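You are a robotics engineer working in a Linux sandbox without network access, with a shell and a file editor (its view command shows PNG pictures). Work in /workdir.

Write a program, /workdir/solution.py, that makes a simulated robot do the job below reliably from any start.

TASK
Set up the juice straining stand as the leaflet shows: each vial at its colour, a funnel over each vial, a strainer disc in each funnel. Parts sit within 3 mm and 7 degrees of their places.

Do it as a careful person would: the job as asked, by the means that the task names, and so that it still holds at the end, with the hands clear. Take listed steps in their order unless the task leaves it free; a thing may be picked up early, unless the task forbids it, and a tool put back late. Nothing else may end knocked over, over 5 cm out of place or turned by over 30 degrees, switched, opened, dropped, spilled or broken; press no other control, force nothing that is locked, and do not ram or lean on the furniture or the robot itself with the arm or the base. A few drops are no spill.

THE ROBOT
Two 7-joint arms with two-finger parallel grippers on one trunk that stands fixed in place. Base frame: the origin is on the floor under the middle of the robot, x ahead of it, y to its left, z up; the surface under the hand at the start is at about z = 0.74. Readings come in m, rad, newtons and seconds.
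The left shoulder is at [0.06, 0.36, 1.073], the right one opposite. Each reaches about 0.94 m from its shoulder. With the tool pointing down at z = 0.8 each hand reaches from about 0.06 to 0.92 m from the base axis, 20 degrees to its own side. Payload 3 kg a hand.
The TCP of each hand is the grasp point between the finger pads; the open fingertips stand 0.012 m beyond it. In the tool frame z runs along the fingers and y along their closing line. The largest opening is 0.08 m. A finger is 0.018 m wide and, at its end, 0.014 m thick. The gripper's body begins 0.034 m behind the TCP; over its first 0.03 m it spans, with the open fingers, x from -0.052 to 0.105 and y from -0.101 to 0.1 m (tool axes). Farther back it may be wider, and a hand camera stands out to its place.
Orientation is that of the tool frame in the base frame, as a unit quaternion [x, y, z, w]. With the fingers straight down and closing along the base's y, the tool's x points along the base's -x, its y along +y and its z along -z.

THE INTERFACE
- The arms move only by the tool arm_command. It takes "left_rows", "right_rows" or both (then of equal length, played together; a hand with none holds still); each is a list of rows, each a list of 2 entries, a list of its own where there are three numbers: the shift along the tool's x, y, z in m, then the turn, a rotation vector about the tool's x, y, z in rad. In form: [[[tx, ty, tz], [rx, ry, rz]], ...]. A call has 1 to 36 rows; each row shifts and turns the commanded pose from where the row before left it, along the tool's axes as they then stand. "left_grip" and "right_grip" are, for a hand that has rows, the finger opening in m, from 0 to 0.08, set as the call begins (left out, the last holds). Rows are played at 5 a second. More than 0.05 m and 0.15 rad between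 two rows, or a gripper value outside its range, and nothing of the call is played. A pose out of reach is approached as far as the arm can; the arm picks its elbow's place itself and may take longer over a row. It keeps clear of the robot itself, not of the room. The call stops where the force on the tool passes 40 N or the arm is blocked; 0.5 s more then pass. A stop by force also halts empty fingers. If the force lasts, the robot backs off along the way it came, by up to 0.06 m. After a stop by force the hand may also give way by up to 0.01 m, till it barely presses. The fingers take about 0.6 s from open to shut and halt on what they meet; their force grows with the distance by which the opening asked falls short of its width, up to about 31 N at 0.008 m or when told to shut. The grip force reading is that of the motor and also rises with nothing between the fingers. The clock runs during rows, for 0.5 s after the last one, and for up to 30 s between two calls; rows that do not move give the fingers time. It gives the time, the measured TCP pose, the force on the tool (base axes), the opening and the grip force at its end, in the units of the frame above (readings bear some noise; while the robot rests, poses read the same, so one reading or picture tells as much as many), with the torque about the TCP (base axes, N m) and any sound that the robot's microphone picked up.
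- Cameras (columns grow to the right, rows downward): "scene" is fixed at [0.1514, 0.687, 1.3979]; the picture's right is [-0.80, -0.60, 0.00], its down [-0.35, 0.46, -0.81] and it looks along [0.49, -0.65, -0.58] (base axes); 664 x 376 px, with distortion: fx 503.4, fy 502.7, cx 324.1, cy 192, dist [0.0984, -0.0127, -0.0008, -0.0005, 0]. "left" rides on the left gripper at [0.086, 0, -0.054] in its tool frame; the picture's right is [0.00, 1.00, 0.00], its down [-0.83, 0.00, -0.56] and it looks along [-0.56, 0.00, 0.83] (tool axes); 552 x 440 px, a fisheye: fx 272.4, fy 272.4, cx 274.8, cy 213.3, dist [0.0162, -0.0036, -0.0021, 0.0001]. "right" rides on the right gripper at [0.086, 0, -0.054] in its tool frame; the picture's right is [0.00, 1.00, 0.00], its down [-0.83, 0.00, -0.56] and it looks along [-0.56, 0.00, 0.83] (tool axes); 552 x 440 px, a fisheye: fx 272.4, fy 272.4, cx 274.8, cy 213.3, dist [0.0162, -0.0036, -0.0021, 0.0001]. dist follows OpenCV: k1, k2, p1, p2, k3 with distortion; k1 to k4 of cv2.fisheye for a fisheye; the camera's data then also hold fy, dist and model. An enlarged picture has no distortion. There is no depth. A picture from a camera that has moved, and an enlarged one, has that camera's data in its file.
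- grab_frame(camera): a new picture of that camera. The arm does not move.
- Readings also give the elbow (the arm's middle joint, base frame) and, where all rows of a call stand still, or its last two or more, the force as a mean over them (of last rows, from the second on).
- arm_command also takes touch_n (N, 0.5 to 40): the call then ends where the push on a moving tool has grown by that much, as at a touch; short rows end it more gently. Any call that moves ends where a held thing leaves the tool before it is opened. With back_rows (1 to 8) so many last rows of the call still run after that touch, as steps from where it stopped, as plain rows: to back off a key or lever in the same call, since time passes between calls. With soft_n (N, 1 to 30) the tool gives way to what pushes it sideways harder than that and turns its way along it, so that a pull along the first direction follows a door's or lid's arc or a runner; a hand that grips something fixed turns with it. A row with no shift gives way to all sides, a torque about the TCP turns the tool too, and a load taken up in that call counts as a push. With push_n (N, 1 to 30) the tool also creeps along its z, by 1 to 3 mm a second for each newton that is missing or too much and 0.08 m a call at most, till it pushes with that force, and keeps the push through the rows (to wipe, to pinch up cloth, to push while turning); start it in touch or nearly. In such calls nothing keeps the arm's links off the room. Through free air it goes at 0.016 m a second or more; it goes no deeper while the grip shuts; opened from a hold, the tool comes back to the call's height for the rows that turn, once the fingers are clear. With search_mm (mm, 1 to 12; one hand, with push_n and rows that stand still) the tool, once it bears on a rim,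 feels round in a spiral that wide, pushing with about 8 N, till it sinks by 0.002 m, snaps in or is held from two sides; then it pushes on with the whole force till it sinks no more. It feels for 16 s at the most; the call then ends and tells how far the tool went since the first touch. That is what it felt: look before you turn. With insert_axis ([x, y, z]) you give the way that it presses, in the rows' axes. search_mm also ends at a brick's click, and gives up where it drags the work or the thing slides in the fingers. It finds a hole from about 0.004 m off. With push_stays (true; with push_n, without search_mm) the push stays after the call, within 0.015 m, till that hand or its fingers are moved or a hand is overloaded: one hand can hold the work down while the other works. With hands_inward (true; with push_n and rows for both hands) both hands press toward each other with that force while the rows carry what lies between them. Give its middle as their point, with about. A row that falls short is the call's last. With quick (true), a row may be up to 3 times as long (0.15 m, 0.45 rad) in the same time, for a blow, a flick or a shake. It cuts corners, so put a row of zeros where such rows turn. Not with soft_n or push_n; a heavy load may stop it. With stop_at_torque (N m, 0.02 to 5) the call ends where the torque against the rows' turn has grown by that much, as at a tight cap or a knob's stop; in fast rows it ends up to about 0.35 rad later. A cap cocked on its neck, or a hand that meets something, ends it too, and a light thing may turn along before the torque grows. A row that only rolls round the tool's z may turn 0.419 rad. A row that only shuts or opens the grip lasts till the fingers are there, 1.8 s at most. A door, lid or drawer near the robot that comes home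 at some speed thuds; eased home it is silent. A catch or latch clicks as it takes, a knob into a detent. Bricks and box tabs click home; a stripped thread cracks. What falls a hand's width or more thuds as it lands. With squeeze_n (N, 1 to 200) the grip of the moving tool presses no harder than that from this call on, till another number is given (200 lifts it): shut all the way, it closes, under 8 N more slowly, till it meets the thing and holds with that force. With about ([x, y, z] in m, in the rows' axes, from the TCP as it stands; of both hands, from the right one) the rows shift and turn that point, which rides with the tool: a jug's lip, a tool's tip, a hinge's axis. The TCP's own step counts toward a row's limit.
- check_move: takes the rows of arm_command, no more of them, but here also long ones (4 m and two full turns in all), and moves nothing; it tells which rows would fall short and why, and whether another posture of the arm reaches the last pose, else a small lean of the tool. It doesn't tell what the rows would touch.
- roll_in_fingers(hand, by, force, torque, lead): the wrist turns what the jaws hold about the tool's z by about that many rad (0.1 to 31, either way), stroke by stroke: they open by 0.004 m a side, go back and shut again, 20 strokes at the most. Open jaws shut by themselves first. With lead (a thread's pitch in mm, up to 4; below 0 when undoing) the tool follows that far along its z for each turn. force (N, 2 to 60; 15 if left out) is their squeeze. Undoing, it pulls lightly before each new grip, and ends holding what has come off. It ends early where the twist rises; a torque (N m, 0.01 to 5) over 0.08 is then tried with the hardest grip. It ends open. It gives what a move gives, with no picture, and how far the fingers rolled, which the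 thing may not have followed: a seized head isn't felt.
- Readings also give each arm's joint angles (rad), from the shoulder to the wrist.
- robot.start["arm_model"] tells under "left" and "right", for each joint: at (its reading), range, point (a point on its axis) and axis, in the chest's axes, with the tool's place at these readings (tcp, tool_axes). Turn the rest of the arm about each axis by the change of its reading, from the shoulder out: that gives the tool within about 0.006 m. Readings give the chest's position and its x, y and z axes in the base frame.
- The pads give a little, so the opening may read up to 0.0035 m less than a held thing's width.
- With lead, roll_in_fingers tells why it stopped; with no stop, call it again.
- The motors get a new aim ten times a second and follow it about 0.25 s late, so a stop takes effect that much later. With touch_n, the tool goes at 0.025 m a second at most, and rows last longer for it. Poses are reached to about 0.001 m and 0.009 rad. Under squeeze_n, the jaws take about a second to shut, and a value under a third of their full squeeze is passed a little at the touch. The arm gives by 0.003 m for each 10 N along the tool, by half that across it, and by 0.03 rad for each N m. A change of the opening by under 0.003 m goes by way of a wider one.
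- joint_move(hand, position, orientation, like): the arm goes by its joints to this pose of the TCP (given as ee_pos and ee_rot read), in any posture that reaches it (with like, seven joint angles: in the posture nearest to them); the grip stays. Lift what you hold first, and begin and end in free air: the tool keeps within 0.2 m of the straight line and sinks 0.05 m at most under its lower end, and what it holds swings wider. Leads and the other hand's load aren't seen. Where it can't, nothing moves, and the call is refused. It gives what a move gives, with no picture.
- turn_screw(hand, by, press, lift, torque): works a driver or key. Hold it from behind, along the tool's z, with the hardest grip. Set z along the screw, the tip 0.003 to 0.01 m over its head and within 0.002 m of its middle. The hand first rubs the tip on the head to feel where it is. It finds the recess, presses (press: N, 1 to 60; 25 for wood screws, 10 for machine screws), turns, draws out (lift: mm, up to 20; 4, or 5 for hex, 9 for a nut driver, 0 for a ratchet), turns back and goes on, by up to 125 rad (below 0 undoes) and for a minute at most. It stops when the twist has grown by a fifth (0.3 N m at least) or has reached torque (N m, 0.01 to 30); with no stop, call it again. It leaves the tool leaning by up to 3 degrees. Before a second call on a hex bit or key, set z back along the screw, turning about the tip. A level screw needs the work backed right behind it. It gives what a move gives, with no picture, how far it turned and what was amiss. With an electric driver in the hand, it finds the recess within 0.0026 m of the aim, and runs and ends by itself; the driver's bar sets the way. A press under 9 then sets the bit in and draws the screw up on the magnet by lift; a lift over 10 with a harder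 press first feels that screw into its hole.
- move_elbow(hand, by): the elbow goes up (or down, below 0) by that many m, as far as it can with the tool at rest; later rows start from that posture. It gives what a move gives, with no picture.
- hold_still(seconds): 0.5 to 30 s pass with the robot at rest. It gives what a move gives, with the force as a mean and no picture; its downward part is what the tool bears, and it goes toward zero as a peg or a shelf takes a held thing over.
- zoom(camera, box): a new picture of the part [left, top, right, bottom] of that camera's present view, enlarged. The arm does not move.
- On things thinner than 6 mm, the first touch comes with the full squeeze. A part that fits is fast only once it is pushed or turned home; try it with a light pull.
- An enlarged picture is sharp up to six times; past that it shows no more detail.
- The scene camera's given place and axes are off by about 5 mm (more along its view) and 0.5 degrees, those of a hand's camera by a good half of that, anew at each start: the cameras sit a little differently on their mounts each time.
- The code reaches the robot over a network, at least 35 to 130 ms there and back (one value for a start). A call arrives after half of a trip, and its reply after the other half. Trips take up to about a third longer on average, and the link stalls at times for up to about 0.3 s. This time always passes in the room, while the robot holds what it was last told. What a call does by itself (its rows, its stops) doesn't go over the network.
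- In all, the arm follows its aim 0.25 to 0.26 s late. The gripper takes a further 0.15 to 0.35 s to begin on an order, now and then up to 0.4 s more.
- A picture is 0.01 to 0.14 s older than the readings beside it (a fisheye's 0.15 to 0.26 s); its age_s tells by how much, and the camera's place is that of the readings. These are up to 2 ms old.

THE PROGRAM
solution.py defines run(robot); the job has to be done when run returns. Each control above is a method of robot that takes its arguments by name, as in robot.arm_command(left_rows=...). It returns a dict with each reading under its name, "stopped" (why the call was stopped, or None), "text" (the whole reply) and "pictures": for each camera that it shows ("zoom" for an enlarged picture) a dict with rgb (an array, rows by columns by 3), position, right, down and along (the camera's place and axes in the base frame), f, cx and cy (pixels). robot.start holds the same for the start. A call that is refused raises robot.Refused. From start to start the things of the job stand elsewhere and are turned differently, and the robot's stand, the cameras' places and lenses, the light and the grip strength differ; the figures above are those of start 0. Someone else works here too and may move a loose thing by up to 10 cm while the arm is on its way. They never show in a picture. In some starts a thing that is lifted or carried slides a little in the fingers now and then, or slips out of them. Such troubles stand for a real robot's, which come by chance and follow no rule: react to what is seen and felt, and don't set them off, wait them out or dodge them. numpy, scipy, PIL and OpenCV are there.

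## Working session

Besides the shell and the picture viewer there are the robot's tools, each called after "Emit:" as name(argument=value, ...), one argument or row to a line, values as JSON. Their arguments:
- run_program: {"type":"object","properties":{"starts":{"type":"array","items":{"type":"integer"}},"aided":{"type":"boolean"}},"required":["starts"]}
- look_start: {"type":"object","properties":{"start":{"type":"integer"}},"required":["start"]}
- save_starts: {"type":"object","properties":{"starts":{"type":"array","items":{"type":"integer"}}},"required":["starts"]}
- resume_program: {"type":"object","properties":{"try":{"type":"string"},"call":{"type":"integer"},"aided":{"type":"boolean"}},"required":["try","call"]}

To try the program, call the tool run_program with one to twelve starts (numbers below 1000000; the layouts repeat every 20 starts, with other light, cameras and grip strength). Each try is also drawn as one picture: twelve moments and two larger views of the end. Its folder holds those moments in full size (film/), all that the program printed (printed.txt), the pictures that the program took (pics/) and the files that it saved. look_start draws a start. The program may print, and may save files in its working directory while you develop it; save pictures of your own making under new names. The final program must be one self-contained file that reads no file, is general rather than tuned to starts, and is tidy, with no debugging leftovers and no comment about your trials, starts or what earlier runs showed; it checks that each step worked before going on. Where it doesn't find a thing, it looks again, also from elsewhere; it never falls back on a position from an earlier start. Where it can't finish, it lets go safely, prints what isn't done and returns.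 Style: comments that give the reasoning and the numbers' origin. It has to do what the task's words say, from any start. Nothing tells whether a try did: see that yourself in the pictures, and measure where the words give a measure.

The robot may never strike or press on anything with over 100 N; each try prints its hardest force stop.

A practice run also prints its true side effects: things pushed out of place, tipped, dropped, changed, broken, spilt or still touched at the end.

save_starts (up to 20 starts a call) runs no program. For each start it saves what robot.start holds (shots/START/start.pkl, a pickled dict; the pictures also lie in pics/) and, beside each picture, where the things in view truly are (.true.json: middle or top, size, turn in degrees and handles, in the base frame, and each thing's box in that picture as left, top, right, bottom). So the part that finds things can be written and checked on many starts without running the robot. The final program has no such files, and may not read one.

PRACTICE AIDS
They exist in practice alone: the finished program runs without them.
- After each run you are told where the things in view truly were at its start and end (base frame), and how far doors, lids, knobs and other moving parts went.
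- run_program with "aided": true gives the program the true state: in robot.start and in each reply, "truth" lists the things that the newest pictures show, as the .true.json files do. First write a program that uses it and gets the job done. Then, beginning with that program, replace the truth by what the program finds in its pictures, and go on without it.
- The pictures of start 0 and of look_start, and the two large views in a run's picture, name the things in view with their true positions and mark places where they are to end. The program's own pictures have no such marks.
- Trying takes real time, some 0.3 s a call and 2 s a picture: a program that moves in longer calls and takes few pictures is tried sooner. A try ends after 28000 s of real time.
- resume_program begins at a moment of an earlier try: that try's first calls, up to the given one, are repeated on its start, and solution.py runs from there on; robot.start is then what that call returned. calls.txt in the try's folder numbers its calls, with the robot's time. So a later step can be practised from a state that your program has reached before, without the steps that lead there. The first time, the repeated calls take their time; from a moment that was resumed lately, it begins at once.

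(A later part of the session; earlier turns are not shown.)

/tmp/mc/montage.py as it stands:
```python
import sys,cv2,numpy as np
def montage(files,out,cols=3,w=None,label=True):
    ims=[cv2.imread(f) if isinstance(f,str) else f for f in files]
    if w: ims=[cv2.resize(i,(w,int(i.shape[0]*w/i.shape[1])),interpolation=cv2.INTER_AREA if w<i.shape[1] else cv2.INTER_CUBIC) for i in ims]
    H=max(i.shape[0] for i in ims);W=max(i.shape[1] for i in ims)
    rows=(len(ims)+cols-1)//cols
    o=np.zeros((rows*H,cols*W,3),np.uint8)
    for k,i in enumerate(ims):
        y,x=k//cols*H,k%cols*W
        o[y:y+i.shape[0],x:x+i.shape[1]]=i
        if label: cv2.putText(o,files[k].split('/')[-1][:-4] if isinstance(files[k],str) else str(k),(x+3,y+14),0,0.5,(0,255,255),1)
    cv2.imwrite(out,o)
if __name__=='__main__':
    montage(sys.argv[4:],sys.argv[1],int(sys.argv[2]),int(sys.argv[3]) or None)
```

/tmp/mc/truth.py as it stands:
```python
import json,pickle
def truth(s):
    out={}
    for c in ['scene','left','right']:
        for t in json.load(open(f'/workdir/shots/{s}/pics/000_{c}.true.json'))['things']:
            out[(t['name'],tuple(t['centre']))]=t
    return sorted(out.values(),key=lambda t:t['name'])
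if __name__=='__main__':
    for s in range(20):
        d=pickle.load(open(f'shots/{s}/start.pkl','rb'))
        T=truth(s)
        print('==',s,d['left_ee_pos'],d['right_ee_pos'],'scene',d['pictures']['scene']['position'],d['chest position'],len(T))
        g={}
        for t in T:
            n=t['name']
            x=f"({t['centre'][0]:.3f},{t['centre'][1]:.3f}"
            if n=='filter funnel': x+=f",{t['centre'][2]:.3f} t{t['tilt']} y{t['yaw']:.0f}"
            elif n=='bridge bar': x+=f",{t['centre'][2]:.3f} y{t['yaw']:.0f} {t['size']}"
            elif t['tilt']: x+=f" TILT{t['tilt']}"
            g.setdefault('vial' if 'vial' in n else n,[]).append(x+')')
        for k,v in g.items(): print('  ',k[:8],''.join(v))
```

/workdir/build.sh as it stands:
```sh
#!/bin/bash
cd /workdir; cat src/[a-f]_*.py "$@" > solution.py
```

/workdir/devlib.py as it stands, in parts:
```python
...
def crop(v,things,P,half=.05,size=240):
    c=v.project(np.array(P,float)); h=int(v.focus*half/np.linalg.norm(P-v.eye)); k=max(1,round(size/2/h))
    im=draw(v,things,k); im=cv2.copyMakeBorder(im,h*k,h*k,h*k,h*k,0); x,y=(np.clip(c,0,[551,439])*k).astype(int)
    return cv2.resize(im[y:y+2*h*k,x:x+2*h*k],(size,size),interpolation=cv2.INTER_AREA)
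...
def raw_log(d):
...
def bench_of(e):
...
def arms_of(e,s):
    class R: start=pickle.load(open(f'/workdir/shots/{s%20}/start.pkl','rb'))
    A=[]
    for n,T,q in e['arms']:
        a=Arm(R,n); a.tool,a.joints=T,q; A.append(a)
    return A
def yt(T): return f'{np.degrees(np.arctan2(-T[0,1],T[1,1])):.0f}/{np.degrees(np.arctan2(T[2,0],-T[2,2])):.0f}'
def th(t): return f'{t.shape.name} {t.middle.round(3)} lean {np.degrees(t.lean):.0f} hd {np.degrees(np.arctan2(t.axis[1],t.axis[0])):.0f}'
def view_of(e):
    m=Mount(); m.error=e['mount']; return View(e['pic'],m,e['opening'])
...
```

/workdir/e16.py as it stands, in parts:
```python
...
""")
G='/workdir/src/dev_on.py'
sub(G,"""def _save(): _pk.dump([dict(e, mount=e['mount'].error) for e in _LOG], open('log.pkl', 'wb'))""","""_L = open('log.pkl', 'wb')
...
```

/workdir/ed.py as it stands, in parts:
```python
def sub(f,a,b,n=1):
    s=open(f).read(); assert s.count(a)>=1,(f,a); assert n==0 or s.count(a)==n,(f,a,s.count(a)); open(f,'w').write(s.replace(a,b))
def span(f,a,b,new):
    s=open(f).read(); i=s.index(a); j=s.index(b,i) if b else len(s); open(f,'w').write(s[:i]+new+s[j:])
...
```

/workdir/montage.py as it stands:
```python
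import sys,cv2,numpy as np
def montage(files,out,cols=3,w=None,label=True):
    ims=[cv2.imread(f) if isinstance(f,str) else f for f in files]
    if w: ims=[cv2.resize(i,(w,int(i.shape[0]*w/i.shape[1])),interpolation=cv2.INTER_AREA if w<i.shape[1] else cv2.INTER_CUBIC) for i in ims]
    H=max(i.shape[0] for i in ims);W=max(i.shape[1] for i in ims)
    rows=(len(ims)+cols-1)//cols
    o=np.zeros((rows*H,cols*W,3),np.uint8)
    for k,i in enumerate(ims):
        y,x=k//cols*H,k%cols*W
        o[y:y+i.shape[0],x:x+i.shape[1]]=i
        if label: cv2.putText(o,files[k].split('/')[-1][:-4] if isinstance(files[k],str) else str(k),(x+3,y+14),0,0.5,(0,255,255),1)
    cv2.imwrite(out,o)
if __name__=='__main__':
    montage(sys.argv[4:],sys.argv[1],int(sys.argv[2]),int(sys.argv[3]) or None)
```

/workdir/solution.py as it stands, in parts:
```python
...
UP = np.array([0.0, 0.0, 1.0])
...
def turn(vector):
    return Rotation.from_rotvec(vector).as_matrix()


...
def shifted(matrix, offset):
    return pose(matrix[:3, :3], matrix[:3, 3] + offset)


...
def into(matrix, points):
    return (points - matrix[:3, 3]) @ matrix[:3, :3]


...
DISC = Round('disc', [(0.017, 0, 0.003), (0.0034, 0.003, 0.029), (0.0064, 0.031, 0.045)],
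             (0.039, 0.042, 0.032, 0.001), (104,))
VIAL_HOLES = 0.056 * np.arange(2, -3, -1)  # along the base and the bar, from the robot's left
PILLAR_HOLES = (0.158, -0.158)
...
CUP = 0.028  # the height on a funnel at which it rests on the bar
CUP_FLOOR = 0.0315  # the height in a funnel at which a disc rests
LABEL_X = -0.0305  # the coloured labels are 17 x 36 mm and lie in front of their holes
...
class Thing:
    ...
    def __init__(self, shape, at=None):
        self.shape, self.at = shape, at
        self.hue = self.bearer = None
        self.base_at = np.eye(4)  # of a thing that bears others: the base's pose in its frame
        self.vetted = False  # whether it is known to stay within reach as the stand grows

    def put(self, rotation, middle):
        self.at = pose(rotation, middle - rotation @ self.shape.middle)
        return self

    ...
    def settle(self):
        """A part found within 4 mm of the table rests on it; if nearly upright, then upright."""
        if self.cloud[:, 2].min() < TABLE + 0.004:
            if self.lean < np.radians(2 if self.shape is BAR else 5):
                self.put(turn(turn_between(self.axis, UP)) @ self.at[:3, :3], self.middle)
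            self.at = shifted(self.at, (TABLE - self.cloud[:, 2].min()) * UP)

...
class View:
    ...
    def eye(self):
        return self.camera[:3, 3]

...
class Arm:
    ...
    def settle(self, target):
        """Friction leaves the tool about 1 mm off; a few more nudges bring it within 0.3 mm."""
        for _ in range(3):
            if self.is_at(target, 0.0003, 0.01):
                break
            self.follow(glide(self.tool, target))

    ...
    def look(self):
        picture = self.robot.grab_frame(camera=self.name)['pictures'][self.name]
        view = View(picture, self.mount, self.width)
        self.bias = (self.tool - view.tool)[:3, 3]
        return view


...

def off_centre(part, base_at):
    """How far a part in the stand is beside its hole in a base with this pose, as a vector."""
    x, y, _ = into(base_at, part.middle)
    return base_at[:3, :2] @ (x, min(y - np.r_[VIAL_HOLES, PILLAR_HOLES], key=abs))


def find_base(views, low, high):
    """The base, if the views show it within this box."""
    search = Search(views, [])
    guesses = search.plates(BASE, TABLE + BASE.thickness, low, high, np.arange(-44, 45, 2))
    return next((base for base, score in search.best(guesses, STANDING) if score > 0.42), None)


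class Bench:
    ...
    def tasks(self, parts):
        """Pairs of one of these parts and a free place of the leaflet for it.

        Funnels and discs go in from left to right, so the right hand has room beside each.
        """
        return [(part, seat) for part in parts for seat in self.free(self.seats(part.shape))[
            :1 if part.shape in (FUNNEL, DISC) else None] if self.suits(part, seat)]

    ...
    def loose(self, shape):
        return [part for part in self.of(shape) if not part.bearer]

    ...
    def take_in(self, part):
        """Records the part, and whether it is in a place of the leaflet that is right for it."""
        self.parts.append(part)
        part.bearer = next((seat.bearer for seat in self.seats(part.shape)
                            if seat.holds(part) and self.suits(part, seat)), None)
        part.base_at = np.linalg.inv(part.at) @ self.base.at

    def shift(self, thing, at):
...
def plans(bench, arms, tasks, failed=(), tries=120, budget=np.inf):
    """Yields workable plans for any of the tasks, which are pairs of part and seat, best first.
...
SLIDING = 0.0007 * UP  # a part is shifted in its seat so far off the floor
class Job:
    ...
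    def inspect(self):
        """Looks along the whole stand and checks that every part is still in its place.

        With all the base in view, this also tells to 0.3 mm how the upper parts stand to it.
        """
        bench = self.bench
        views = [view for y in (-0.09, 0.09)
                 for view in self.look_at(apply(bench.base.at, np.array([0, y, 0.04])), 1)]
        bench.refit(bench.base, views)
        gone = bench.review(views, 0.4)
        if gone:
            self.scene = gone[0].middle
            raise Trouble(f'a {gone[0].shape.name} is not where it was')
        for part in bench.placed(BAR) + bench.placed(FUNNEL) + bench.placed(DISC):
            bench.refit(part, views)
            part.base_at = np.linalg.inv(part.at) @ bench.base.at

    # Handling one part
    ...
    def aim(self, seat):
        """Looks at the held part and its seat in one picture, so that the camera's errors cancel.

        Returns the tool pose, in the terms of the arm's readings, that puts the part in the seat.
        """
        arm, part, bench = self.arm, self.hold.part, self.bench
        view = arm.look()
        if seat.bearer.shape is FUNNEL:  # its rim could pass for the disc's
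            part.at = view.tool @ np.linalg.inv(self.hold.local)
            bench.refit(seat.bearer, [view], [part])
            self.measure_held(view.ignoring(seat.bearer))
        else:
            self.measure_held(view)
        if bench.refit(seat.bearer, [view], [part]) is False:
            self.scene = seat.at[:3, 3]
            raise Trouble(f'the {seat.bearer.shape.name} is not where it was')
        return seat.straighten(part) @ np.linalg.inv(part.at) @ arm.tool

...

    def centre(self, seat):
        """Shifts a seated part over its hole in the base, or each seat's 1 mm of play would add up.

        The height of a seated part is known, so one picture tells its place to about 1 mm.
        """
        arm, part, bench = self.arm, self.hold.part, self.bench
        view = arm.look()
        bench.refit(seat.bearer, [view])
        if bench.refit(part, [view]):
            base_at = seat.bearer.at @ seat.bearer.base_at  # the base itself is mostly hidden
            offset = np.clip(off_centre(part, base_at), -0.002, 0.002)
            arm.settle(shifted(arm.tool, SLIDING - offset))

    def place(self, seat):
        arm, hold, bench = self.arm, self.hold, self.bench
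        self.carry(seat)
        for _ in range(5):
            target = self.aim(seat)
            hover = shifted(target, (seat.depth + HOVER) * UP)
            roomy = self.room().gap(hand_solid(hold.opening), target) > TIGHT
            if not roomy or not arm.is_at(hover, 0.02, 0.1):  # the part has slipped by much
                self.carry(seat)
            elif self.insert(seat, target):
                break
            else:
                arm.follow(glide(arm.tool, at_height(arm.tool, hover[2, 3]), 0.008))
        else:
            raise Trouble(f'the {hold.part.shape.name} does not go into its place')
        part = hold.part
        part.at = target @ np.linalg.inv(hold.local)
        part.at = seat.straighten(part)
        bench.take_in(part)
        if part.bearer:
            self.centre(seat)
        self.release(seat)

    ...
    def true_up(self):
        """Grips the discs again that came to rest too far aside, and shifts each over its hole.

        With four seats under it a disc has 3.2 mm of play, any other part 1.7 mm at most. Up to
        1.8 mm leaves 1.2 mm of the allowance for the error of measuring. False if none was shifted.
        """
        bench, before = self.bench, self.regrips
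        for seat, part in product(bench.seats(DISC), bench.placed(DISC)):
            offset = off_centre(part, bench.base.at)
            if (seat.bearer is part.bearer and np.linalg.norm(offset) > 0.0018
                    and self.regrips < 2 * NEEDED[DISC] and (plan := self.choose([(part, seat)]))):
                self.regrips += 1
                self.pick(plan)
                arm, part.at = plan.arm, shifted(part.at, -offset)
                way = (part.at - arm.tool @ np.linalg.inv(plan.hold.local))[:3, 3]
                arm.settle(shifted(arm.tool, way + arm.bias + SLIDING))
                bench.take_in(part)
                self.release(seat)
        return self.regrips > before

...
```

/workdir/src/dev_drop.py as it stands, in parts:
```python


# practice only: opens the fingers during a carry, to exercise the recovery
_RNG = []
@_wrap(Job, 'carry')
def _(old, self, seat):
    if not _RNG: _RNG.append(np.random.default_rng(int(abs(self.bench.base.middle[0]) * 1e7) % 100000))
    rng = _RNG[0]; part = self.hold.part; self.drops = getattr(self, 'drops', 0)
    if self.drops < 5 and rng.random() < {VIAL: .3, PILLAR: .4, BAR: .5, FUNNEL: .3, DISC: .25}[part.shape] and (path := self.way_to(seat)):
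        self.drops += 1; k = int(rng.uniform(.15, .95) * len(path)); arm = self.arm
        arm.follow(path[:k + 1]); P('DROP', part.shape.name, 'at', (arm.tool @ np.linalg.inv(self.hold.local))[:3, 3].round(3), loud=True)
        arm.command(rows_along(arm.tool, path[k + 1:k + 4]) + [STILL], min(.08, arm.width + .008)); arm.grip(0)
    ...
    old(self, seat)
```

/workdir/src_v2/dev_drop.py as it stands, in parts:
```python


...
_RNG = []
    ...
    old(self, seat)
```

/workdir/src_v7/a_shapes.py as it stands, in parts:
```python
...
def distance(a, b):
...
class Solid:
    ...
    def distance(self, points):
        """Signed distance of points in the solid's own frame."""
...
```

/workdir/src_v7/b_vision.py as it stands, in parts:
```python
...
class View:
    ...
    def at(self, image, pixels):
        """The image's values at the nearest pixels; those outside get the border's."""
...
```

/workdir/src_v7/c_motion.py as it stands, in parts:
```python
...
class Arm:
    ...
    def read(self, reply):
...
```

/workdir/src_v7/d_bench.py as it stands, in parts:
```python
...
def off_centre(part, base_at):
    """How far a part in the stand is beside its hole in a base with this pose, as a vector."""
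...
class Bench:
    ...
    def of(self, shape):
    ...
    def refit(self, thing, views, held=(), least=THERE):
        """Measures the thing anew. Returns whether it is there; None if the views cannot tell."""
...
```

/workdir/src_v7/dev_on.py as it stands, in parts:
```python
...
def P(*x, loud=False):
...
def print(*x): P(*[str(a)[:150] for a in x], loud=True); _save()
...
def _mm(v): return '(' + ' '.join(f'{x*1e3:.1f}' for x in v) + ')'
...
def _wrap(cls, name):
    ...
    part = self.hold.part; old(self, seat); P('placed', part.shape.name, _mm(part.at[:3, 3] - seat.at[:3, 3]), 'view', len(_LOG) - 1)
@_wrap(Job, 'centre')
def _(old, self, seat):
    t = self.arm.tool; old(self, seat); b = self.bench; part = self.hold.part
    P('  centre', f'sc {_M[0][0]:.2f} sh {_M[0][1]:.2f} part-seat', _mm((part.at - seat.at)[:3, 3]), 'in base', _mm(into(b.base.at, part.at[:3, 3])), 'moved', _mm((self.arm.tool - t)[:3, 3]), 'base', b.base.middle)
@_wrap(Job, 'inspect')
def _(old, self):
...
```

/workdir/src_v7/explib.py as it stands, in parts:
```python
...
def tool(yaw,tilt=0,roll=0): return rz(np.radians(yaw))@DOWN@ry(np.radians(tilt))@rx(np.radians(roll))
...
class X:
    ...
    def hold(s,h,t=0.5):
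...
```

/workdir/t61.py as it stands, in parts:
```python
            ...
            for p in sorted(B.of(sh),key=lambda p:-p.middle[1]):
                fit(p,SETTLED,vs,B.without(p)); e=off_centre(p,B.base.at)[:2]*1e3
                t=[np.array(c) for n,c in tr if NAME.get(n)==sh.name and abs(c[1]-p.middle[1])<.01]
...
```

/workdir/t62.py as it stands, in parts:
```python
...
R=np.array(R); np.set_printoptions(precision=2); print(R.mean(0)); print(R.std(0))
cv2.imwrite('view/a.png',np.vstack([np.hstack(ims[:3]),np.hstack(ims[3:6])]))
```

```bash
cd /workdir; export OMP_NUM_THREADS=1 OPENBLAS_NUM_THREADS=1; sed -e 's/fit(p,SETTLED,vs,B.without(p)); e=/p.at=shifted(p.at,.0005*UP*(sh is DISC)); fit(p,SETTLED,vs,B.without(p)); e=/' t61.py > t65.py; python t65.py | grep "^disc"; grep -h "inspect.* b(" runs/019_*/dbg.txt runs/020_*/dbg.txt | grep -v " f(" | cut -c8- | tr '\n' ' '; grep -h -B6 "placed funnel" runs/020_start170/dbg.txt | grep "centre\|placed\|plan" | cut -c1-170
```

```text
disc insp vs truth [0.66 0.48] [0.33 0.34] vs all [-0.13  0.14] [0.17 0.14] [0.58 0.39]
disc front vs truth [0.45 0.44] [0.33 0.38] vs all [-0.32  0.1 ] [0.16 0.16] [0.65 0.33]
disc ends vs truth [0.8  0.51] [0.36 0.49] vs all [0.01 0.18] [0.21 0.42] [0.46 1.03]
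disc back vs truth [1.21 0.09] [0.42 0.65] vs all [ 0.49 -0.24] [0.27 0.37] [1.01 0.92]
disc far vs truth [0.74 0.53] [0.33 0.53] vs all [0.03 0.21] [0.24 0.4 ] [0.72 1.11]
disc over vs truth [0.78 0.34] [0.32 0.51] vs all [ 0.02 -0.01] [0.17 0.24] [0.44 0.81]
disc f+b vs truth [0.71 0.27] [0.35 0.4 ] vs all [-0.02 -0.08] [0.14 0.12] [0.34 0.29]
disc all vs truth [0.74 0.34] [0.3  0.37] vs all [0. 0.] [0. 0.] [0. 0.]
inspect 48 50 b(-0.8 1.1) inspect 51 53 b(-0.5 0.8) inspect 48 50 b(-0.8 0.2) inspect 51 53 b(-0.6 0.7) inspect 51 53 b(-0.2 1.4) inspect 54 56 b(0.1 0.7) inspect 54 56 b(-1.2 0.7) inspect 70 72 b(0.2 0.7) inspect 51 53 b(-0.4 0.7) inspect 51 53 b(-0.9 0.6) inspect 51 53 b(-0.6 -0.5) inspect 48 50 b(-0.4 1.4) inspect 51 53 b(0.2 1.4) inspect 67 69 b(-0.3 0.8) inspect 61 63 b(-0.6 -1.0) inspect 51 53 b(-0.3 0.7)  407.3   centre sc 0.76 sh 0.94 part-seat (-0.5 -0.2 0.0) in base (-0.8 112.1 47.0) moved (1.5 -0.6 0.6) base [0.6591 0.0987 0.761 ]
 410.6 placed funnel (0.7 -0.7 0.0) view 56
 450.7   centre sc 0.61 sh 0.76 part-seat (-0.3 0.9 0.0) in base (-0.8 57.8 47.0) moved (0.8 -2.3 0.3) base [0.6591 0.0987 0.761 ]
 454.1 placed funnel (-0.3 -0.2 0.0) view 60
 489.5   centre sc 0.64 sh 0.78 part-seat (0.9 0.6 0.0) in base (0.5 0.4 47.0) moved (-0.8 -1.1 0.6) base [0.6591 0.0987 0.761 ]
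 492.4 placed funnel (-0.3 -0.2 0.0) view 64
 518.8 refit funnel [0.66  0.044 0.836] lean 0 hd 45 (1.3 1.8 0.0) sc 0.52 sh 0.70 True [67] placed
 522.4   centre sc 0.52 sh 0.70 part-seat (1.3 1.8 0.0) in base (0.8 -54.4 47.0) moved (-1.4 -1.5 0.0) base [0.6591 0.0987 0.761 ]
 525.4 refit funnel [0.658 0.042 0.836] lean 0 hd 41 (-1.9 -2.2 0.0) sc 0.73 sh 0.92 True [68] placed
 525.4 placed funnel (-0.5 -0.4 0.0) view 68
 554.4   centre sc 0.56 sh 0.70 part-seat (0.5 1.8 0.0) in base (-0.0 -110.9 47.0) moved (-0.3 -1.9 0.8) base [0.6591 0.0987 0.761 ]
 557.7 refit funnel [ 0.658 -0.014  0.836] lean 0 hd 32 (-1.1 -1.9 0.0) sc 0.74 sh 0.93 True [72] placed
 557.7 placed funnel (-0.6 -0.1 0.0) view 72
```

```bash
cd /workdir; export OMP_NUM_THREADS=1 OPENBLAS_NUM_THREADS=1; cat > t66.py <<'EOF'
from devlib import *
import re
np.set_printoptions(precision=1)
for name,pat in (('bar',' b'),('funnel',' .* f')):
  R=[]
  for d_ in sorted(glob.glob('runs/019_*')+glob.glob('runs/020_*')):
    if not os.path.exists(d_+'/log.pkl'): continue
    L=raw_log(d_[5:]); txt=open(d_+'/dbg.txt').read()
    m=re.search(r'inspect (\d+) (\d+)'+pat+r'\(',txt)
    F=bench_of(L[int(m[2])]); txt=txt[:m.start()]; r0=len(R)
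    for m in re.finditer(r'moved \((.*?)\).*\n(?:.*refit.*\n)*.*placed '+name+r' .* view (\d+)',txt):
        n=int(m[2])-1; mv=np.array(m[1].split(),float)*1e-3; e=L[n]; v=view_of(e); B=bench_of(e); d=B.parts[-1]
        fin=min(F.of(d.shape),key=lambda p:distance(p.at,d.at)); f=d.bearer; f0=f.at[:3,3].copy(); b0=B.base.at
        B.refit(f,[v]); B.refit(d,[v]); o=off_centre(fin,F.base.at)
        R.append(np.r_[(off_centre(d,b0)+mv-o)[:2],(off_centre(d,B.base.at)+mv-o)[:2],mv[:2],o[:2],(f.at[:3,3]-f0)[:2]]*1e3)
    print(d_,R[-1] if name=='bar' else np.mean(R[r0:],0))
  R=np.array(R); print('abs err|refit base err|mv|final|bearer'); print(R.mean(0).round(2).tolist()); print(R.std(0).round(2).tolist())
EOF
python t66.py
```

```text
runs/019_start141 [ 0.7 -0.6  0.7 -0.6 -0.3  0.3 -0.8  1.1  0.   0. ]
runs/019_start142 [ 0.4 -0.9  0.4 -0.9 -0.5  0.5 -0.5  0.8  0.   0. ]
runs/019_start145 [ 0.9 -0.4  0.9 -0.4 -0.2 -0.2 -0.8  0.2  0.   0. ]
runs/019_start149 [ 0.6 -0.6  0.6 -0.6  0.3 -0.6 -0.6  0.7  0.   0. ]
runs/019_start150 [ 0.9 -1.5  0.9 -1.5  1.2  2.1 -0.2  1.4  0.   0. ]
runs/019_start157 [ 0.5 -0.9  0.5 -0.9  1.   0.4  0.1  0.7  0.   0. ]
runs/020_start140 [ 1.  -0.8  1.  -0.8 -0.9  1.  -1.2  0.7  0.   0. ]
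runs/020_start143 [-0.2 -0.5 -0.2 -0.5  0.3  1.4  0.2  0.7  0.   0. ]
runs/020_start144 [ 0.9 -0.6  0.9 -0.6 -0.2  1.4 -0.4  0.7  0.   0. ]
runs/020_start146 [ 1.  -0.5  1.  -0.5 -1.5  0.2 -0.9  0.6  0.   0. ]
runs/020_start147 [ 0.6  0.7  0.6  0.7  0.   0.4 -0.6 -0.5  0.   0. ]
runs/020_start148 [ 0.4 -1.8  0.4 -1.8 -0.1  0.4 -0.4  1.4  0.   0. ]
runs/020_start151 [ 0.1 -1.2  0.1 -1.2  0.9  1.3  0.2  1.4  0.   0. ]
runs/020_start152 [ 0.7 -0.9  0.7 -0.9  1.   0.  -0.3  0.8  0.   0. ]
runs/020_start153 [ 0.3  1.5  0.3  1.5 -1.1  0.2 -0.6 -1.   0.   0. ]
runs/020_start170 [ 0.2 -0.7  0.2 -0.7  0.1  1.  -0.3  0.7  0.   0. ]
abs err|refit base err|mv|final|bearer
[0.56, -0.61, 0.56, -0.61, -0.0, 0.61, -0.44, 0.65, 0.0, 0.0]
[0.33, 0.76, 0.33, 0.76, 0.76, 0.68, 0.4, 0.63, 0.0, 0.0]
runs/019_start141 [ 0.7  1.   0.7  1.   0.3 -0.9  0.3 -0.9  0.  -0.2]
runs/019_start142 [-1.1 -0.6 -1.1 -0.6  0.5 -0.8  0.3 -1.4 -0.4  0. ]
runs/019_start145 [ 0.5  0.3  0.5  0.3  0.3 -0.5  0.2 -1.2 -0.1 -0.1]
runs/019_start149 [ 0.4 -1.3  0.4 -1.3  0.  -1.1 -0.2  0.2  0.  -0.1]
runs/019_start150 [ 0.2 -0.3  0.2 -0.3  0.8 -1.1 -0.1 -1.4 -0.1 -0.1]
runs/019_start157 [ 0.4  0.1  0.4  0.1 -0.4 -0.9  0.  -1.2 -0.   0.2]
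runs/020_start140 [ 0.1  0.9  0.1  0.9  1.4 -1.2  0.1 -0.9  0.1 -0.3]
runs/020_start143 [-0.7  0.3 -0.7  0.3 -0.5 -0.8 -0.4 -1.2 -0.2 -0. ]
runs/020_start144 [ 1.1 -0.4  1.1 -0.4  1.1 -1.5  0.  -0.5  0.3 -0.4]
runs/020_start146 [-0.3  0.1 -0.3  0.1  1.5 -0.3  0.7 -1.4  0.8  0.2]
runs/020_start147 [ 0.8  0.7  0.8  0.7 -0.5 -0.5 -0.6 -1.   0.1 -0.2]
runs/020_start148 [ 0.7 -0.   0.7 -0.   0.7 -1.4 -0.   0.3  0.3 -0.2]
runs/020_start151 [ 0.7 -0.6  0.7 -0.6  0.2 -1.6  0.1 -1.2  0.4 -0.4]
runs/020_start152 [-0.2  1.3 -0.2  1.3  0.3 -1.3 -0.2 -1.8  0.4  0.1]
runs/020_start153 [ 0.   0.1  0.   0.1  0.8  1.4  0.3 -0.4  0.  -0.2]
runs/020_start170 [-0.3  1.4 -0.3  1.4 -0.  -1.5  0.2 -1.9  0.2 -0.1]
abs err|refit base err|mv|final|bearer
[0.2, 0.18, 0.2, 0.18, 0.42, -0.87, 0.04, -1.0, 0.13, -0.11]
[0.76, 0.98, 0.76, 0.98, 0.96, 1.02, 0.55, 0.74, 0.49, 0.39]
```

```bash
cd /workdir; cat > e18.py <<'EOF'
from ed import *
sub(A,"""        self.base_at = np.eye(4)  # of a thing that bears others: the base's pose in its frame
""","")
sub(A,"CUP_FLOOR = 0.0315","CUP_FLOOR = 0.0318")
sub(D,"""        part.base_at = np.linalg.inv(part.at) @ self.base.at
""","""
    def off_centre(self, part):
        \"\"\"How far a part in the stand is beside its hole in the base, as a vector.\"\"\"
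        x, y, _ = into(self.base.at, part.middle)
        return self.base.at[:3, :2] @ (x, min(y - np.r_[VIAL_HOLES, PILLAR_HOLES], key=abs))
""")
span(D,"def off_centre(part, base_at):","def find_base(","")
sub(F,"""            part.base_at = np.linalg.inv(part.at) @ bench.base.at
""","")
sub(F,"""            base_at = seat.bearer.at @ seat.bearer.base_at  # the base itself is mostly hidden
            offset = np.clip(off_centre(part, base_at), -0.002, 0.002)
            arm.settle(shifted(arm.tool, SLIDING - offset))
""","""            arm.settle(shifted(arm.tool, SLIDING - np.clip(bench.off_centre(part), -0.002, 0.002)))
""")
sub(F,"off_centre(part, bench.base.at)","bench.off_centre(part)")
sub(F,"""        With four seats under it a disc has 3.2 mm of play, any other part 1.7 mm at most. Up to
""","""        With four seats under it a disc has 3.7 mm of play, any other part 2.2 mm at most. Up to
""")
sub(F,"""        view = arm.look()
        bench.refit(seat.bearer, [view])
        if bench.refit(part, [view]):
""","""        if bench.refit(part, [arm.look()]):
""")
sub(F,"def centre(self, seat):","def centre(self):")
sub(F,"self.centre(seat)","self.centre()")
G='/workdir/src/dev_on.py'
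span(G,"@_wrap(Job, 'centre')","@_wrap(Job, 'inspect')","""@_wrap(Job, 'centre')
def _(old, self):
    t = self.arm.tool; old(self); b = self.bench; part = self.hold.part
    P('  centre', f'sc {_M[0][0]:.2f} sh {_M[0][1]:.2f} off', _mm(b.off_centre(part)), 'moved', _mm((self.arm.tool - t)[:3, 3]), 'base', b.base.middle)
""")
EOF
python e18.py; ./build.sh; awk 'length>100' solution.py; python lint.py solution.py; ls -la runs/020_start143; tail -12 runs/020_start143/dbg.txt | cut -c1-200; cat runs/020_start143/printed.txt | cut -c1-200; sort -k2 -n /tmp/mem.txt | tail -1; dmesg 2>/dev/null | tail -3
```

```text
unused def run
2289 lines
total 105516
drwxr-xr-x   4 agent agent      4096 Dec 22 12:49 .
drwxr-xr-x 107 agent agent      4096 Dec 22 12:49 ..
drwxr-xr-x   2 agent agent     36864 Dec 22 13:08 .link
-rw-r--r--   1 agent agent     26672 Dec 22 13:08 dbg.txt
-rw-r--r--   1 agent agent 107819977 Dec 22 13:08 log.pkl
drwxr-xr-x   2 agent agent     12288 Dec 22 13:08 pics
-rw-r--r--   1 agent agent      2388 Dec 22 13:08 printed.txt
-rw-r--r--   1 agent agent    121214 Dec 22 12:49 solution.py
1221.5 Taking stock: the right hand did not arrive: stopped in row 7 (right hand): the held thing left the tool; the commanded pose is now the measured one.
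1246.3 refit funnel [0.611 0.113 0.836] lean 0 hd 114 (2.5 2.2 0.0) sc 0.69 sh 0.72 True [140] placed
1246.3 suspects (True,) 4s views [140, 141, 142] 
         disc [ 0.453 -0.117  0.751] lean 105 hd 178 0.57 
         disc [ 0.713 -0.102  0.754] lean 111 hd 27 0.29 
         disc [ 0.401 -0.248  0.75 ] lean 106 hd -45 0.26 
         disc [ 0.472 -0.491  0.763] lean 1 hd 103 0.24
1264.8 identify disc [ 0.453 -0.117  0.751] lean 105 hd 178 -> disc [ 0.454 -0.118  0.751] lean 105 hd 179 0.56 [143, 144, 145] 2s
1264.8 admit disc [ 0.454 -0.118  0.752] lean 105 hd 179 True  
1264.8 found; lack [] base [ 0.6095 -0.0009  0.761 ] rack True leaflet True real 1136
1270.6 plan disc [ 0.454 -0.118  0.752] lean 105 hd 179 right gap 12 179/38>135/-67 to [ 0.609 -0.002  0.84 ] draw (0.0 0.0 2.0) 4s
1280.6 refit disc [ 0.453 -0.118  0.752] lean 106 hd 179 (-0.5 -0.1 -0.0) sc 0.29 sh 1.00 True [146] 
82 identify funnel [ 0.653 -0.472  0.761] lean 89 hd -70 -> funnel [ 0.653 -0.472  0.762] lean 91 hd -70 0.65 [12, 13, 14] 4s
109 Taking stock: the left hand did not arrive: stopped in row 8 (left hand): the held thing left the tool; the commanded pose is now the measured one.
153 identify vial [0.66  0.354 0.754] lean 90 hd 79 -> vial [0.66  0.354 0.753] lean 90 hd -101 0.85 [19, 20, 21] 2s
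153 flipped vial [0.66  0.354 0.754] lean 90 hd 79
377 Taking stock: the left hand did not arrive: stopped in row 12 (left hand): the held thing left the tool; the commanded pose is now the measured one.
425 identify pillar [0.55  0.283 0.752] lean 90 hd -54 -> pillar [0.549 0.283 0.751] lean 90 hd -54 0.69 [54, 55, 56] 2s
460 aside pillar [0.549 0.283 0.751] lean 90 hd -54 -> pillar [0.613 0.334 0.751] lean 91 hd -30 True
585 aside funnel [ 0.653 -0.472  0.762] lean 91 hd -70 -> funnel [ 0.678 -0.481  0.758] lean 59 hd 0 True
856 Taking stock: the right hand did not arrive: stopped in row 8 (right hand): the held thing left the tool; the commanded pose is now the measured one.
897 identify disc [ 0.556 -0.29   0.751] lean 105 hd 48 -> disc [ 0.555 -0.29   0.751] lean 106 hd 49 0.61 [110, 111, 112] 3s
941 aside disc [ 0.555 -0.29   0.752] lean 106 hd 49 -> disc [ 0.468 -0.24   0.752] lean 103 hd -120 True
976 aside disc [ 0.468 -0.24   0.752] lean 103 hd -120 -> disc [ 0.471 -0.239  0.752] lean 104 hd -121 True
1002 Taking stock: the fingers do not hold the disc.
1052 identify disc [ 0.452 -0.233  0.752] lean 106 hd -13 -> disc [ 0.452 -0.233  0.751] lean 105 hd -13 0.59 [123, 124, 125] 1s
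1095 aside disc [ 0.452 -0.233  0.752] lean 105 hd -13 -> disc [ 0.469 -0.239  0.752] lean 104 hd -118 True
1121 Taking stock: the right hand did not arrive: stopped in row 32 (right hand): the held thing left the tool; the commanded pose is now the measured one.
1161 identify disc [ 0.463 -0.207  0.751] lean 105 hd -11 -> disc [ 0.462 -0.207  0.751] lean 105 hd -11 0.60 [133, 134, 135] 1s
1202 aside disc [ 0.462 -0.207  0.752] lean 105 hd -11 -> disc [ 0.47  -0.122  0.752] lean 105 hd 179 True
1222 Taking stock: the right hand did not arrive: stopped in row 7 (right hand): the held thing left the tool; the commanded pose is now the measured one.
1265 identify disc [ 0.453 -0.117  0.751] lean 105 hd 178 -> disc [ 0.454 -0.118  0.751] lean 105 hd 179 0.56 [143, 144, 145] 2s
13:00:10 2301 280548
```

```bash
cd /workdir; awk '$1>835' runs/020_start143/dbg.txt | grep -v "^   *disc \|^   *funnel \|suspects\|found;\|admit" | cut -c1-190; ls runs/020_start143/.link | tail -3; ls runs/020_start143/pics | tail -3
```

```text
         vial [0.66  0.354 0.754] lean 90 hd 79 0.84
         pillar [0.55  0.283 0.752] lean 90 hd -54 0.63 
         pillar [ 0.643 -0.011  0.748] lean 92 hd -91 0.45 
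         pillar [ 0.755 -0.03   0.749] lean 91 hd -97 0.44 
         pillar [ 0.665 -0.035  0.752] lean 92 hd -91 0.40
 835.6   feel 3 (0.1 -0.5 4.3) 4mr F [0.0, 0.2, -0.1] w 0.0117 the force on the tool changed by as much as 
 839.2   centre sc 0.65 sh 0.23 part-seat (1.4 0.5 0.0) in base (0.6 55.8 78.5) moved (-1.4 0.2 0.8) base [ 0.6096 -0.0011  0.761 ]
 842.0 placed disc (-0.1 0.5 -0.0) view 105
 842.0 plan disc [ 0.522 -0.33   0.762] lean 0 hd 166 right gap 12 -0/-0>-0/-0 to [ 0.609 -0.002  0.84 ] draw (0.0 0.0 0.0) 1s
 852.4   feel 6 (0.3 0.3 -0.1) 4mr F [0.5, -0.1, -0.2] w 0.0248 
 855.7   STOP right [ 0.544 -0.252  0.832] stopped in row 8 (right hand): the held thing left the tool; the commanded pose is now the measured one [ 0.209  0.295  0.009  2.409 -0.012  0.438 
 855.7 Taking stock: the right hand did not arrive: stopped in row 8 (right hand): the held thing left the tool; the commanded pose is now the measured one.
 873.8 refit leaflet [ 0.745 -0.055  0.743] lean 59 hd 173 (-3.2 5.2 0.0) sc 0.80 sh 0.38 True [107, 108, 109] 
 896.8 identify disc [ 0.556 -0.29   0.751] lean 105 hd 48 -> disc [ 0.555 -0.29   0.751] lean 106 hd 49 0.61 [110, 111, 112] 3s
 896.8 no plan for ['disc [ 0.555 -0.29   0.752] lean 106 hd 49'] 0s
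 896.8 aside? disc [ 0.555 -0.29   0.752] lean 106 hd 49
 896.8 no plan for ['disc [ 0.555 -0.29   0.752] lean 106 hd 49'] 0s
 896.8 no plan for ['disc [ 0.555 -0.29   0.752] lean 106 hd 49'] 0s
 896.8 plan disc [ 0.555 -0.29   0.752] lean 106 hd 49 right gap 3 52/-10>-120/-12 to [ 0.48  -0.221  0.757] draw (0.0 0.0 2.0) 6s
 916.8 refit disc [ 0.555 -0.291  0.752] lean 106 hd 49 (-0.9 -0.3 -0.0) sc 0.26 sh 1.00 True [113] 
 920.4   feel 6 (-0.6 -0.3 0.1) 3mr F [-0.2, 0.4, -0.1] w 0.0463 
 930.8   held view 114 sc 0.78 slip (-3.4 -0.2 2.4) [-0.1 -0.  -0.2] w 0.0328
 932.4   feel 4 (-0.0 0.0 0.3) 10mr F [-0.1, -0.1, -0.4] w 0.0328 
 938.2   feel 3 (-0.3 -0.6 9.1) 7mr F [0.3, -0.6, -1.0] w 0.0328 the force on the tool changed by as much as 
 941.4 refit disc [ 0.468 -0.24   0.752] lean 103 hd -120 (-0.5 0.8 -0.0) sc 0.24 sh 1.00 True [115] 
 941.4 placed disc (-0.4 0.8 -0.5) view 115
 941.4 aside disc [ 0.555 -0.29   0.752] lean 106 hd 49 -> disc [ 0.468 -0.24   0.752] lean 103 hd -120 True
 944.6 no plan for ['disc [ 0.468 -0.24   0.752] lean 103 hd -120'] 1s
 944.6 aside? disc [ 0.468 -0.24   0.752] lean 103 hd -120
 944.6 no plan for ['disc [ 0.468 -0.24   0.752] lean 103 hd -120'] 0s
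 944.6 no plan for ['disc [ 0.468 -0.24   0.752] lean 103 hd -120'] 0s
 944.6 plan disc [ 0.468 -0.24   0.752] lean 103 hd -120 right gap 12 -120/-0>-120/1 to [ 0.48  -0.221  0.757] draw (0.0 0.0 2.0) 4s
 960.9 refit disc [ 0.457 -0.353  0.762] lean 0 hd 10 (0.5 -2.2 0.0) sc 0.71 sh 0.80 True [116] 
 960.9 refit disc [ 0.469 -0.239  0.752] lean 104 hd -120 (0.8 0.1 -0.0) sc 0.27 sh 1.00 True [116] 
 964.3   feel 6 (-0.3 -0.1 1.1) 6mr F [0.3, 0.3, 0.8] w 0.0455 
 969.0   held view 117 sc 0.74 slip (-2.2 1.1 0.8) [0.2 2.  1.1] w 0.0322
 970.6   feel 4 (-0.0 0.1 0.1) 6mr F [0.4, 0.4, 0.7] w 0.0322 
 973.1   feel 3 (0.4 0.3 9.0) 6mr F [0.6, 0.1, 0.0] w 0.0322 the force on the tool changed by as much as 
 976.0 refit disc [ 0.471 -0.239  0.752] lean 104 hd -121 (2.4 1.0 -0.0) sc 0.36 sh 1.00 True [118] 
 976.0 placed disc (2.8 0.7 0.1) view 118
 976.0 aside disc [ 0.468 -0.24   0.752] lean 103 hd -120 -> disc [ 0.471 -0.239  0.752] lean 104 hd -121 True
 976.0 no plan for ['disc [ 0.471 -0.239  0.752] lean 104 hd -121'] 0s
 976.0 aside? disc [ 0.471 -0.239  0.752] lean 104 hd -121
 976.0 no plan for ['disc [ 0.471 -0.239  0.752] lean 104 hd -121'] 0s
 976.0 no plan for ['disc [ 0.471 -0.239  0.752] lean 104 hd -121'] 0s
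 976.0 plan disc [ 0.471 -0.239  0.752] lean 104 hd -121 right gap 12 -121/0>180/-0 to [ 0.491 -0.24   0.757] draw (0.0 0.0 2.0) 4s
 991.2 refit disc [ 0.472 -0.239  0.752] lean 105 hd -121 (0.4 0.6 -0.0) sc 0.22 sh 1.00 True [119] 
 994.9   feel 6 (0.8 -0.1 -0.8) 4mr F [0.2, 0.3, -0.4] w 0.0463 
1001.5 Taking stock: the fingers do not hold the disc.
1030.1 refit leaflet [ 0.748 -0.055  0.743] lean 60 hd 172 (2.9 0.1 0.0) sc 0.78 sh 0.32 True [120, 121, 122] 
1051.9 identify disc [ 0.452 -0.233  0.752] lean 106 hd -13 -> disc [ 0.452 -0.233  0.751] lean 105 hd -13 0.59 [123, 124, 125] 1s
1051.9 no plan for ['disc [ 0.452 -0.233  0.752] lean 105 hd -13'] 0s
1051.9 aside? disc [ 0.452 -0.233  0.752] lean 105 hd -13
1051.9 no plan for ['disc [ 0.452 -0.233  0.752] lean 105 hd -13'] 0s
1051.9 no plan for ['disc [ 0.452 -0.233  0.752] lean 105 hd -13'] 0s
1051.9 plan disc [ 0.452 -0.233  0.752] lean 105 hd -13 right gap 12 -13/-0>-120/-1 to [ 0.48  -0.222  0.757] draw (0.0 0.0 2.0) 3s
1069.1 refit disc [ 0.452 -0.233  0.752] lean 105 hd -13 (-0.2 0.2 -0.0) sc 0.36 sh 1.00 True [126] 
1072.5   feel 6 (0.6 -0.2 0.2) 2mr F [0.9, 0.4, -0.7] w 0.0464 
1084.3   held view 127 sc 0.69 slip (-3.3 1.0 1.7) [0.2 0.4 1. ] w 0.0328
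1085.9   feel 4 (-0.6 -0.4 -0.2) 5mr F [-0.1, -0.5, 0.0] w 0.0328 
1091.8   feel 3 (-0.1 -0.5 8.7) 5mr F [1.0, -0.3, 0.9] w 0.0328 the force on the tool changed by as much as 
1095.0 refit disc [ 0.469 -0.239  0.752] lean 104 hd -118 (-0.5 1.6 -0.0) sc 0.22 sh 1.00 True [128] 
1095.0 placed disc (-1.2 2.0 -0.1) view 128
1095.0 aside disc [ 0.452 -0.233  0.752] lean 105 hd -13 -> disc [ 0.469 -0.239  0.752] lean 104 hd -118 True
1095.0 plan disc [ 0.469 -0.239  0.752] lean 104 hd -118 right gap 12 -118/38>135/-66 to [ 0.609 -0.002  0.84 ] draw (0.0 0.0 2.0) 1s
1108.1 refit disc [ 0.469 -0.238  0.752] lean 106 hd -118 (0.5 0.8 -0.0) sc 0.29 sh 1.00 True [129] 
1111.5   feel 6 (0.6 0.3 -0.1) 8mr F [-0.5, 0.3, -0.7] w 0.0243 
1121.1   STOP right [ 0.534 -0.138  0.956] stopped in row 32 (right hand): the held thing left the tool; the commanded pose is now the measured one [-1.237 -0.269  1.705  2.396  0.347  0.576
1121.1 Taking stock: the right hand did not arrive: stopped in row 32 (right hand): the held thing left the tool; the commanded pose is now the measured one.
1140.2 refit funnel [0.61  0.113 0.836] lean 0 hd 113 (1.4 1.9 0.0) sc 0.70 sh 0.66 True [130] placed
1161.4 identify disc [ 0.463 -0.207  0.751] lean 105 hd -11 -> disc [ 0.462 -0.207  0.751] lean 105 hd -11 0.60 [133, 134, 135] 1s
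1161.4 no plan for ['disc [ 0.462 -0.207  0.752] lean 105 hd -11'] 0s
1161.4 aside? disc [ 0.462 -0.207  0.752] lean 105 hd -11
1161.4 no plan for ['disc [ 0.462 -0.207  0.752] lean 105 hd -11'] 0s
1161.4 no plan for ['disc [ 0.462 -0.207  0.752] lean 105 hd -11'] 0s
1161.4 plan disc [ 0.462 -0.207  0.752] lean 105 hd -11 right gap 12 -11/-0>180/-1 to [ 0.491 -0.121  0.757] draw (0.0 0.0 2.0) 4s
1178.6 refit disc [ 0.462 -0.206  0.752] lean 106 hd -11 (-0.2 0.9 -0.0) sc 0.30 sh 1.00 True [136] 
1182.3   feel 6 (1.3 -0.2 0.3) 4mr F [-0.1, 0.1, -0.6] w 0.0249 
1191.3   held view 137 sc 0.76 slip (-0.4 0.3 0.1) [ 0.  -1.7 -0. ] w 0.0119
1192.9   feel 4 (0.6 -0.4 0.7) 9mr F [-0.1, 0.0, -0.4] w 0.0119 
1199.0   feel 3 (-0.5 0.2 8.7) 8mr F [-1.1, 0.7, 0.3] w 0.0118 the force on the tool changed by as much as 
1202.2 refit disc [ 0.47  -0.122  0.752] lean 105 hd 179 (0.3 -1.3 -0.0) sc 0.30 sh 1.00 True [138] 
1202.2 placed disc (0.2 -1.8 0.4) view 138
1202.2 aside disc [ 0.462 -0.207  0.752] lean 105 hd -11 -> disc [ 0.47  -0.122  0.752] lean 105 hd 179 True
1209.3 plan disc [ 0.47  -0.122  0.752] lean 105 hd 179 right gap 12 179/38>135/-67 to [ 0.609 -0.002  0.84 ] draw (0.0 0.0 2.0) 4s
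1213.5 refit disc [ 0.47  -0.122  0.752] lean 106 hd 179 (0.7 -0.2 -0.0) sc 0.44 sh 1.00 True [139] 
1217.2   feel 6 (-0.5 -1.2 0.5) 4mr F [-1.4, -0.4, 0.4] w 0.0251 
1221.5   STOP right [ 0.469 -0.109  0.798] stopped in row 7 (right hand): the held thing left the tool; the commanded pose is now the measured one [-0.035  0.421  0.518  2.423 -1.698  0.428 
1221.5 Taking stock: the right hand did not arrive: stopped in row 7 (right hand): the held thing left the tool; the commanded pose is now the measured one.
1246.3 refit funnel [0.611 0.113 0.836] lean 0 hd 114 (2.5 2.2 0.0) sc 0.69 sh 0.72 True [140] placed
1264.8 identify disc [ 0.453 -0.117  0.751] lean 105 hd 178 -> disc [ 0.454 -0.118  0.751] lean 105 hd 179 0.56 [143, 144, 145] 2s
1270.6 plan disc [ 0.454 -0.118  0.752] lean 105 hd 179 right gap 12 179/38>135/-67 to [ 0.609 -0.002  0.84 ] draw (0.0 0.0 2.0) 4s
1280.6 refit disc [ 0.453 -0.118  0.752] lean 106 hd 179 (-0.5 -0.1 -0.0) sc 0.29 sh 1.00 True [146] 
call99
pid
up
716_right.png
723_right.json
723_right.png
```

```bash
cd /workdir; export OMP_NUM_THREADS=1 OPENBLAS_NUM_THREADS=1; cat > t67.py <<'EOF'
import re,glob,collections
C=collections.defaultdict(collections.Counter); per=collections.Counter(); n=0
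for f in sorted(glob.glob('runs/0*/dbg.txt')):
    if '_DROP' in open(f.replace('dbg.txt','solution.py')).read() or int(f[5:8])<14: continue
    cur=None; n+=1
    for l in open(f):
        if m:=re.search(r' plan (\w+) .* lean (\d+) .* gap (\d+) (\S+)/(\S+)>(\S+)/(\S+) to',l): cur=m; w=None
        if cur and w is None and (m:=re.search(r'feel 6 .* w (\S+)',l)): w=round((float(m[1])-.012)*200)*5
        if cur and (m:=re.search(r' placed |Taking stock: (.*)',l)):
            o='ok' if not m[1] else 'left' if 'left the tool' in m[1] else m[1][:30]
            C[cur[1],'lying' if int(cur[2])>20 else 'up',w,'tilted' if abs(int(cur[5]))>25 else ''][o]+=1
            if o=='left': per[f[5:-8]]+=1; print(f[5:-8],cur[1],cur[2],cur[5],re.search(r'row \d+',l)[0],end=' | ')
            cur=None
print(n)
for k in sorted(C,key=str): print(k,dict(C[k]))
print(collections.Counter(per.values()))
EOF
python t67.py; cat src/dev_drop.py | head -5
cat > t68.py <<'EOF'
from devlib import *
L=raw_log('020_start143')
for n in (116,119,129):
    B=bench_of(L[n]); A=arms_of(L[n-1],143); d=[p for p in B.loose(DISC) if p.lean>1][0]; print(n,th(d))
    at=d.at
    for dh in (-8,-4,0,4,8):
        d.at=at; d.put(turn(np.radians(dh)*UP)@at[:3,:3],d.middle)
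        p=next(plans(B,A,B.tasks([d])),None); print('  ',dh,p and (yt(p.pick),yt(p.path[-1]),round(p.cost,1)))
pickle.dump([L[i] for i in (112,113,115,116,118,119,125,126,128,129,135,136,138,139)],open('x143.pkl','wb'))
ims=[]
for n in (119,129,139,137):
    B=bench_of(L[n]); v=view_of(L[n]); ds=[p for p in B.loose(DISC) if p.lean>1]
    if ds: B.refit(ds[0],[v])
    ims.append(crop(v,ds,ds[0].middle if ds else v.tool[:3,3],.04,300))
cv2.imwrite('view/a.png',np.hstack(ims))
EOF
python t68.py
```

```text
015_start61 vial 0 -0 row 8 | 015_start62 vial 89 45 row 30 | 015_start62 vial 89 -30 row 10 | 015_start64 vial 90 45 row 8 | 015_start65 vial 0 0 row 12 | 015_start65 vial 0 0 row 8 | 015_start65 pillar 0 -0 row 7 | 015_start65 disc 0 0 row 16 | 015_start65 disc 105 38 row 8 | 015_start68 vial 0 -0 row 7 | 015_start68 bar 0 -0 row 8 | 015_start69 vial 0 0 row 10 | 015_start69 vial 0 0 row 22 | 015_start69 disc 0 -0 row 8 | 016_start82 funnel 0 -0 row 10 | 016_start82 funnel 90 30 row 7 | 016_start86 funnel 0 -0 row 10 | 016_start97 bar 0 10 row 7 | 017_start107 pillar 0 0 row 8 | 017_start107 funnel 0 -20 row 11 | 017_start110 bar 0 0 row 10 | 017_start119 vial 0 -0 row 32 | 017_start119 vial 0 0 row 8 | 018_start123 vial 0 0 row 8 | 018_start123 vial 0 -10 row 10 | 018_start123 pillar 0 0 row 14 | 018_start127 vial 0 -0 row 7 | 018_start127 pillar 0 0 row 9 | 018_start129 disc 0 0 row 7 | 018_start137 pillar 0 0 row 8 | 019_start145 funnel 0 0 row 7 | 020_start143 vial 0 -0 row 8 | 020_start143 pillar 0 10 row 12 | 020_start143 disc 0 -0 row 8 | 020_start143 disc 104 38 row 32 | 020_start143 disc 105 38 row 7 | 020_start152 vial 0 -0 row 15 | 020_start152 vial 0 -0 row 11 | 66
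('bar', 'up', 45, '') {'ok': 76, 'the fingers do not hold the ba': 1, 'left': 3}
('bar', 'up', None, '') {'a bar is not where it was.': 3}
('disc', 'lying', 10, 'tilted') {'the funnel is not where it was': 1, 'left': 2}
('disc', 'lying', 15, '') {'ok': 4}
('disc', 'lying', 15, 'tilted') {'the funnel is not where it was': 4, 'ok': 1, 'left': 1}
('disc', 'lying', 35, '') {'ok': 3, 'the fingers do not hold the di': 1}
('disc', 'up', 10, '') {'ok': 35, 'left': 3}
('disc', 'up', 15, '') {'ok': 258, 'the disc did not stay in its p': 1, 'the right hand did not arrive:': 1, 'the left hand did not arrive: ': 1, 'left': 1}
('disc', 'up', 15, 'tilted') {'there is no free way for the d': 3, 'ok': 9}
('disc', 'up', None, '') {'a disc is not where it was.': 10, 'the left hand did not arrive: ': 1}
('funnel', 'lying', 40, '') {'ok': 32, 'the funnel did not stay in its': 4}
('funnel', 'lying', 40, 'tilted') {'ok': 22, 'there is no free way for the f': 1, 'the funnel does not go into it': 1, 'the fingers do not hold the fu': 1, 'left': 1}
('funnel', 'lying', 45, 'tilted') {'ok': 1}
('funnel', 'lying', None, '') {'a funnel is not where it was.': 1}
('funnel', 'up', 40, '') {'ok': 257, 'the fingers do not hold the fu': 1, 'the fingers met something on t': 1, 'left': 4}
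('funnel', 'up', 40, 'tilted') {'ok': 5}
('funnel', 'up', 45, '') {'ok': 12}
('funnel', 'up', None, '') {'a funnel is not where it was.': 7}
('funnel', 'up', None, 'tilted') {'a funnel is not where it was.': 1}
('pillar', 'lying', 20, '') {'ok': 1}
('pillar', 'lying', 20, 'tilted') {'ok': 3}
('pillar', 'up', 20, '') {'ok': 108, 'the fingers do not hold the pi': 3, 'left': 6}
('pillar', 'up', 20, 'tilted') {'ok': 3}
('pillar', 'up', 25, '') {'ok': 14, 'the fingers do not hold the pi': 1}
('pillar', 'up', 25, 'tilted') {'ok': 1}
('vial', 'lying', 30, '') {'the fingers do not hold the vi': 3, 'the vial did not stay in its p': 3, 'ok': 3}
('vial', 'lying', 30, 'tilted') {'ok': 13, 'left': 3, 'the vial did not stay in its p': 1, 'the fingers do not hold the vi': 7}
('vial', 'up', 25, '') {'ok': 16}
('vial', 'up', 30, '') {'ok': 294, 'left': 14, 'the fingers do not hold the vi': 10}
('vial', 'up', 30, 'tilted') {'ok': 6}
('vial', 'up', None, '') {'a vial is not where it was.': 2}
Counter({1: 8, 2: 7, 5: 2, 3: 2})


# practice only: opens the fingers during a carry, to exercise the recovery
_RNG = []
@_wrap(Job, 'carry')
116 disc [ 0.468 -0.24   0.752] lean 103 hd -120
   -8 ('-128/38', '-0/-65', np.float64(11.3))
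   -4 None
   0 None
   4 ('-116/38', '150/-65', np.float64(7.2))
   8 ('-112/38', '150/-65', np.float64(8.2))
119 disc [ 0.471 -0.239  0.752] lean 104 hd -121
   -8 ('-129/38', '-0/-66', np.float64(11.5))
   -4 None
   0 None
   4 ('-117/38', '150/-66', np.float64(7.5))
   8 ('-113/38', '150/-66', np.float64(8.3))
129 disc [ 0.469 -0.239  0.752] lean 104 hd -118
   -8 ('-126/38', '-0/-66', np.float64(11.7))
   -4 None
   0 ('-118/38', '135/-66', np.float64(7.4))
   4 ('-114/38', '135/-66', np.float64(7.5))
   8 ('-110/38', '-15/-66', np.float64(9.7))
```

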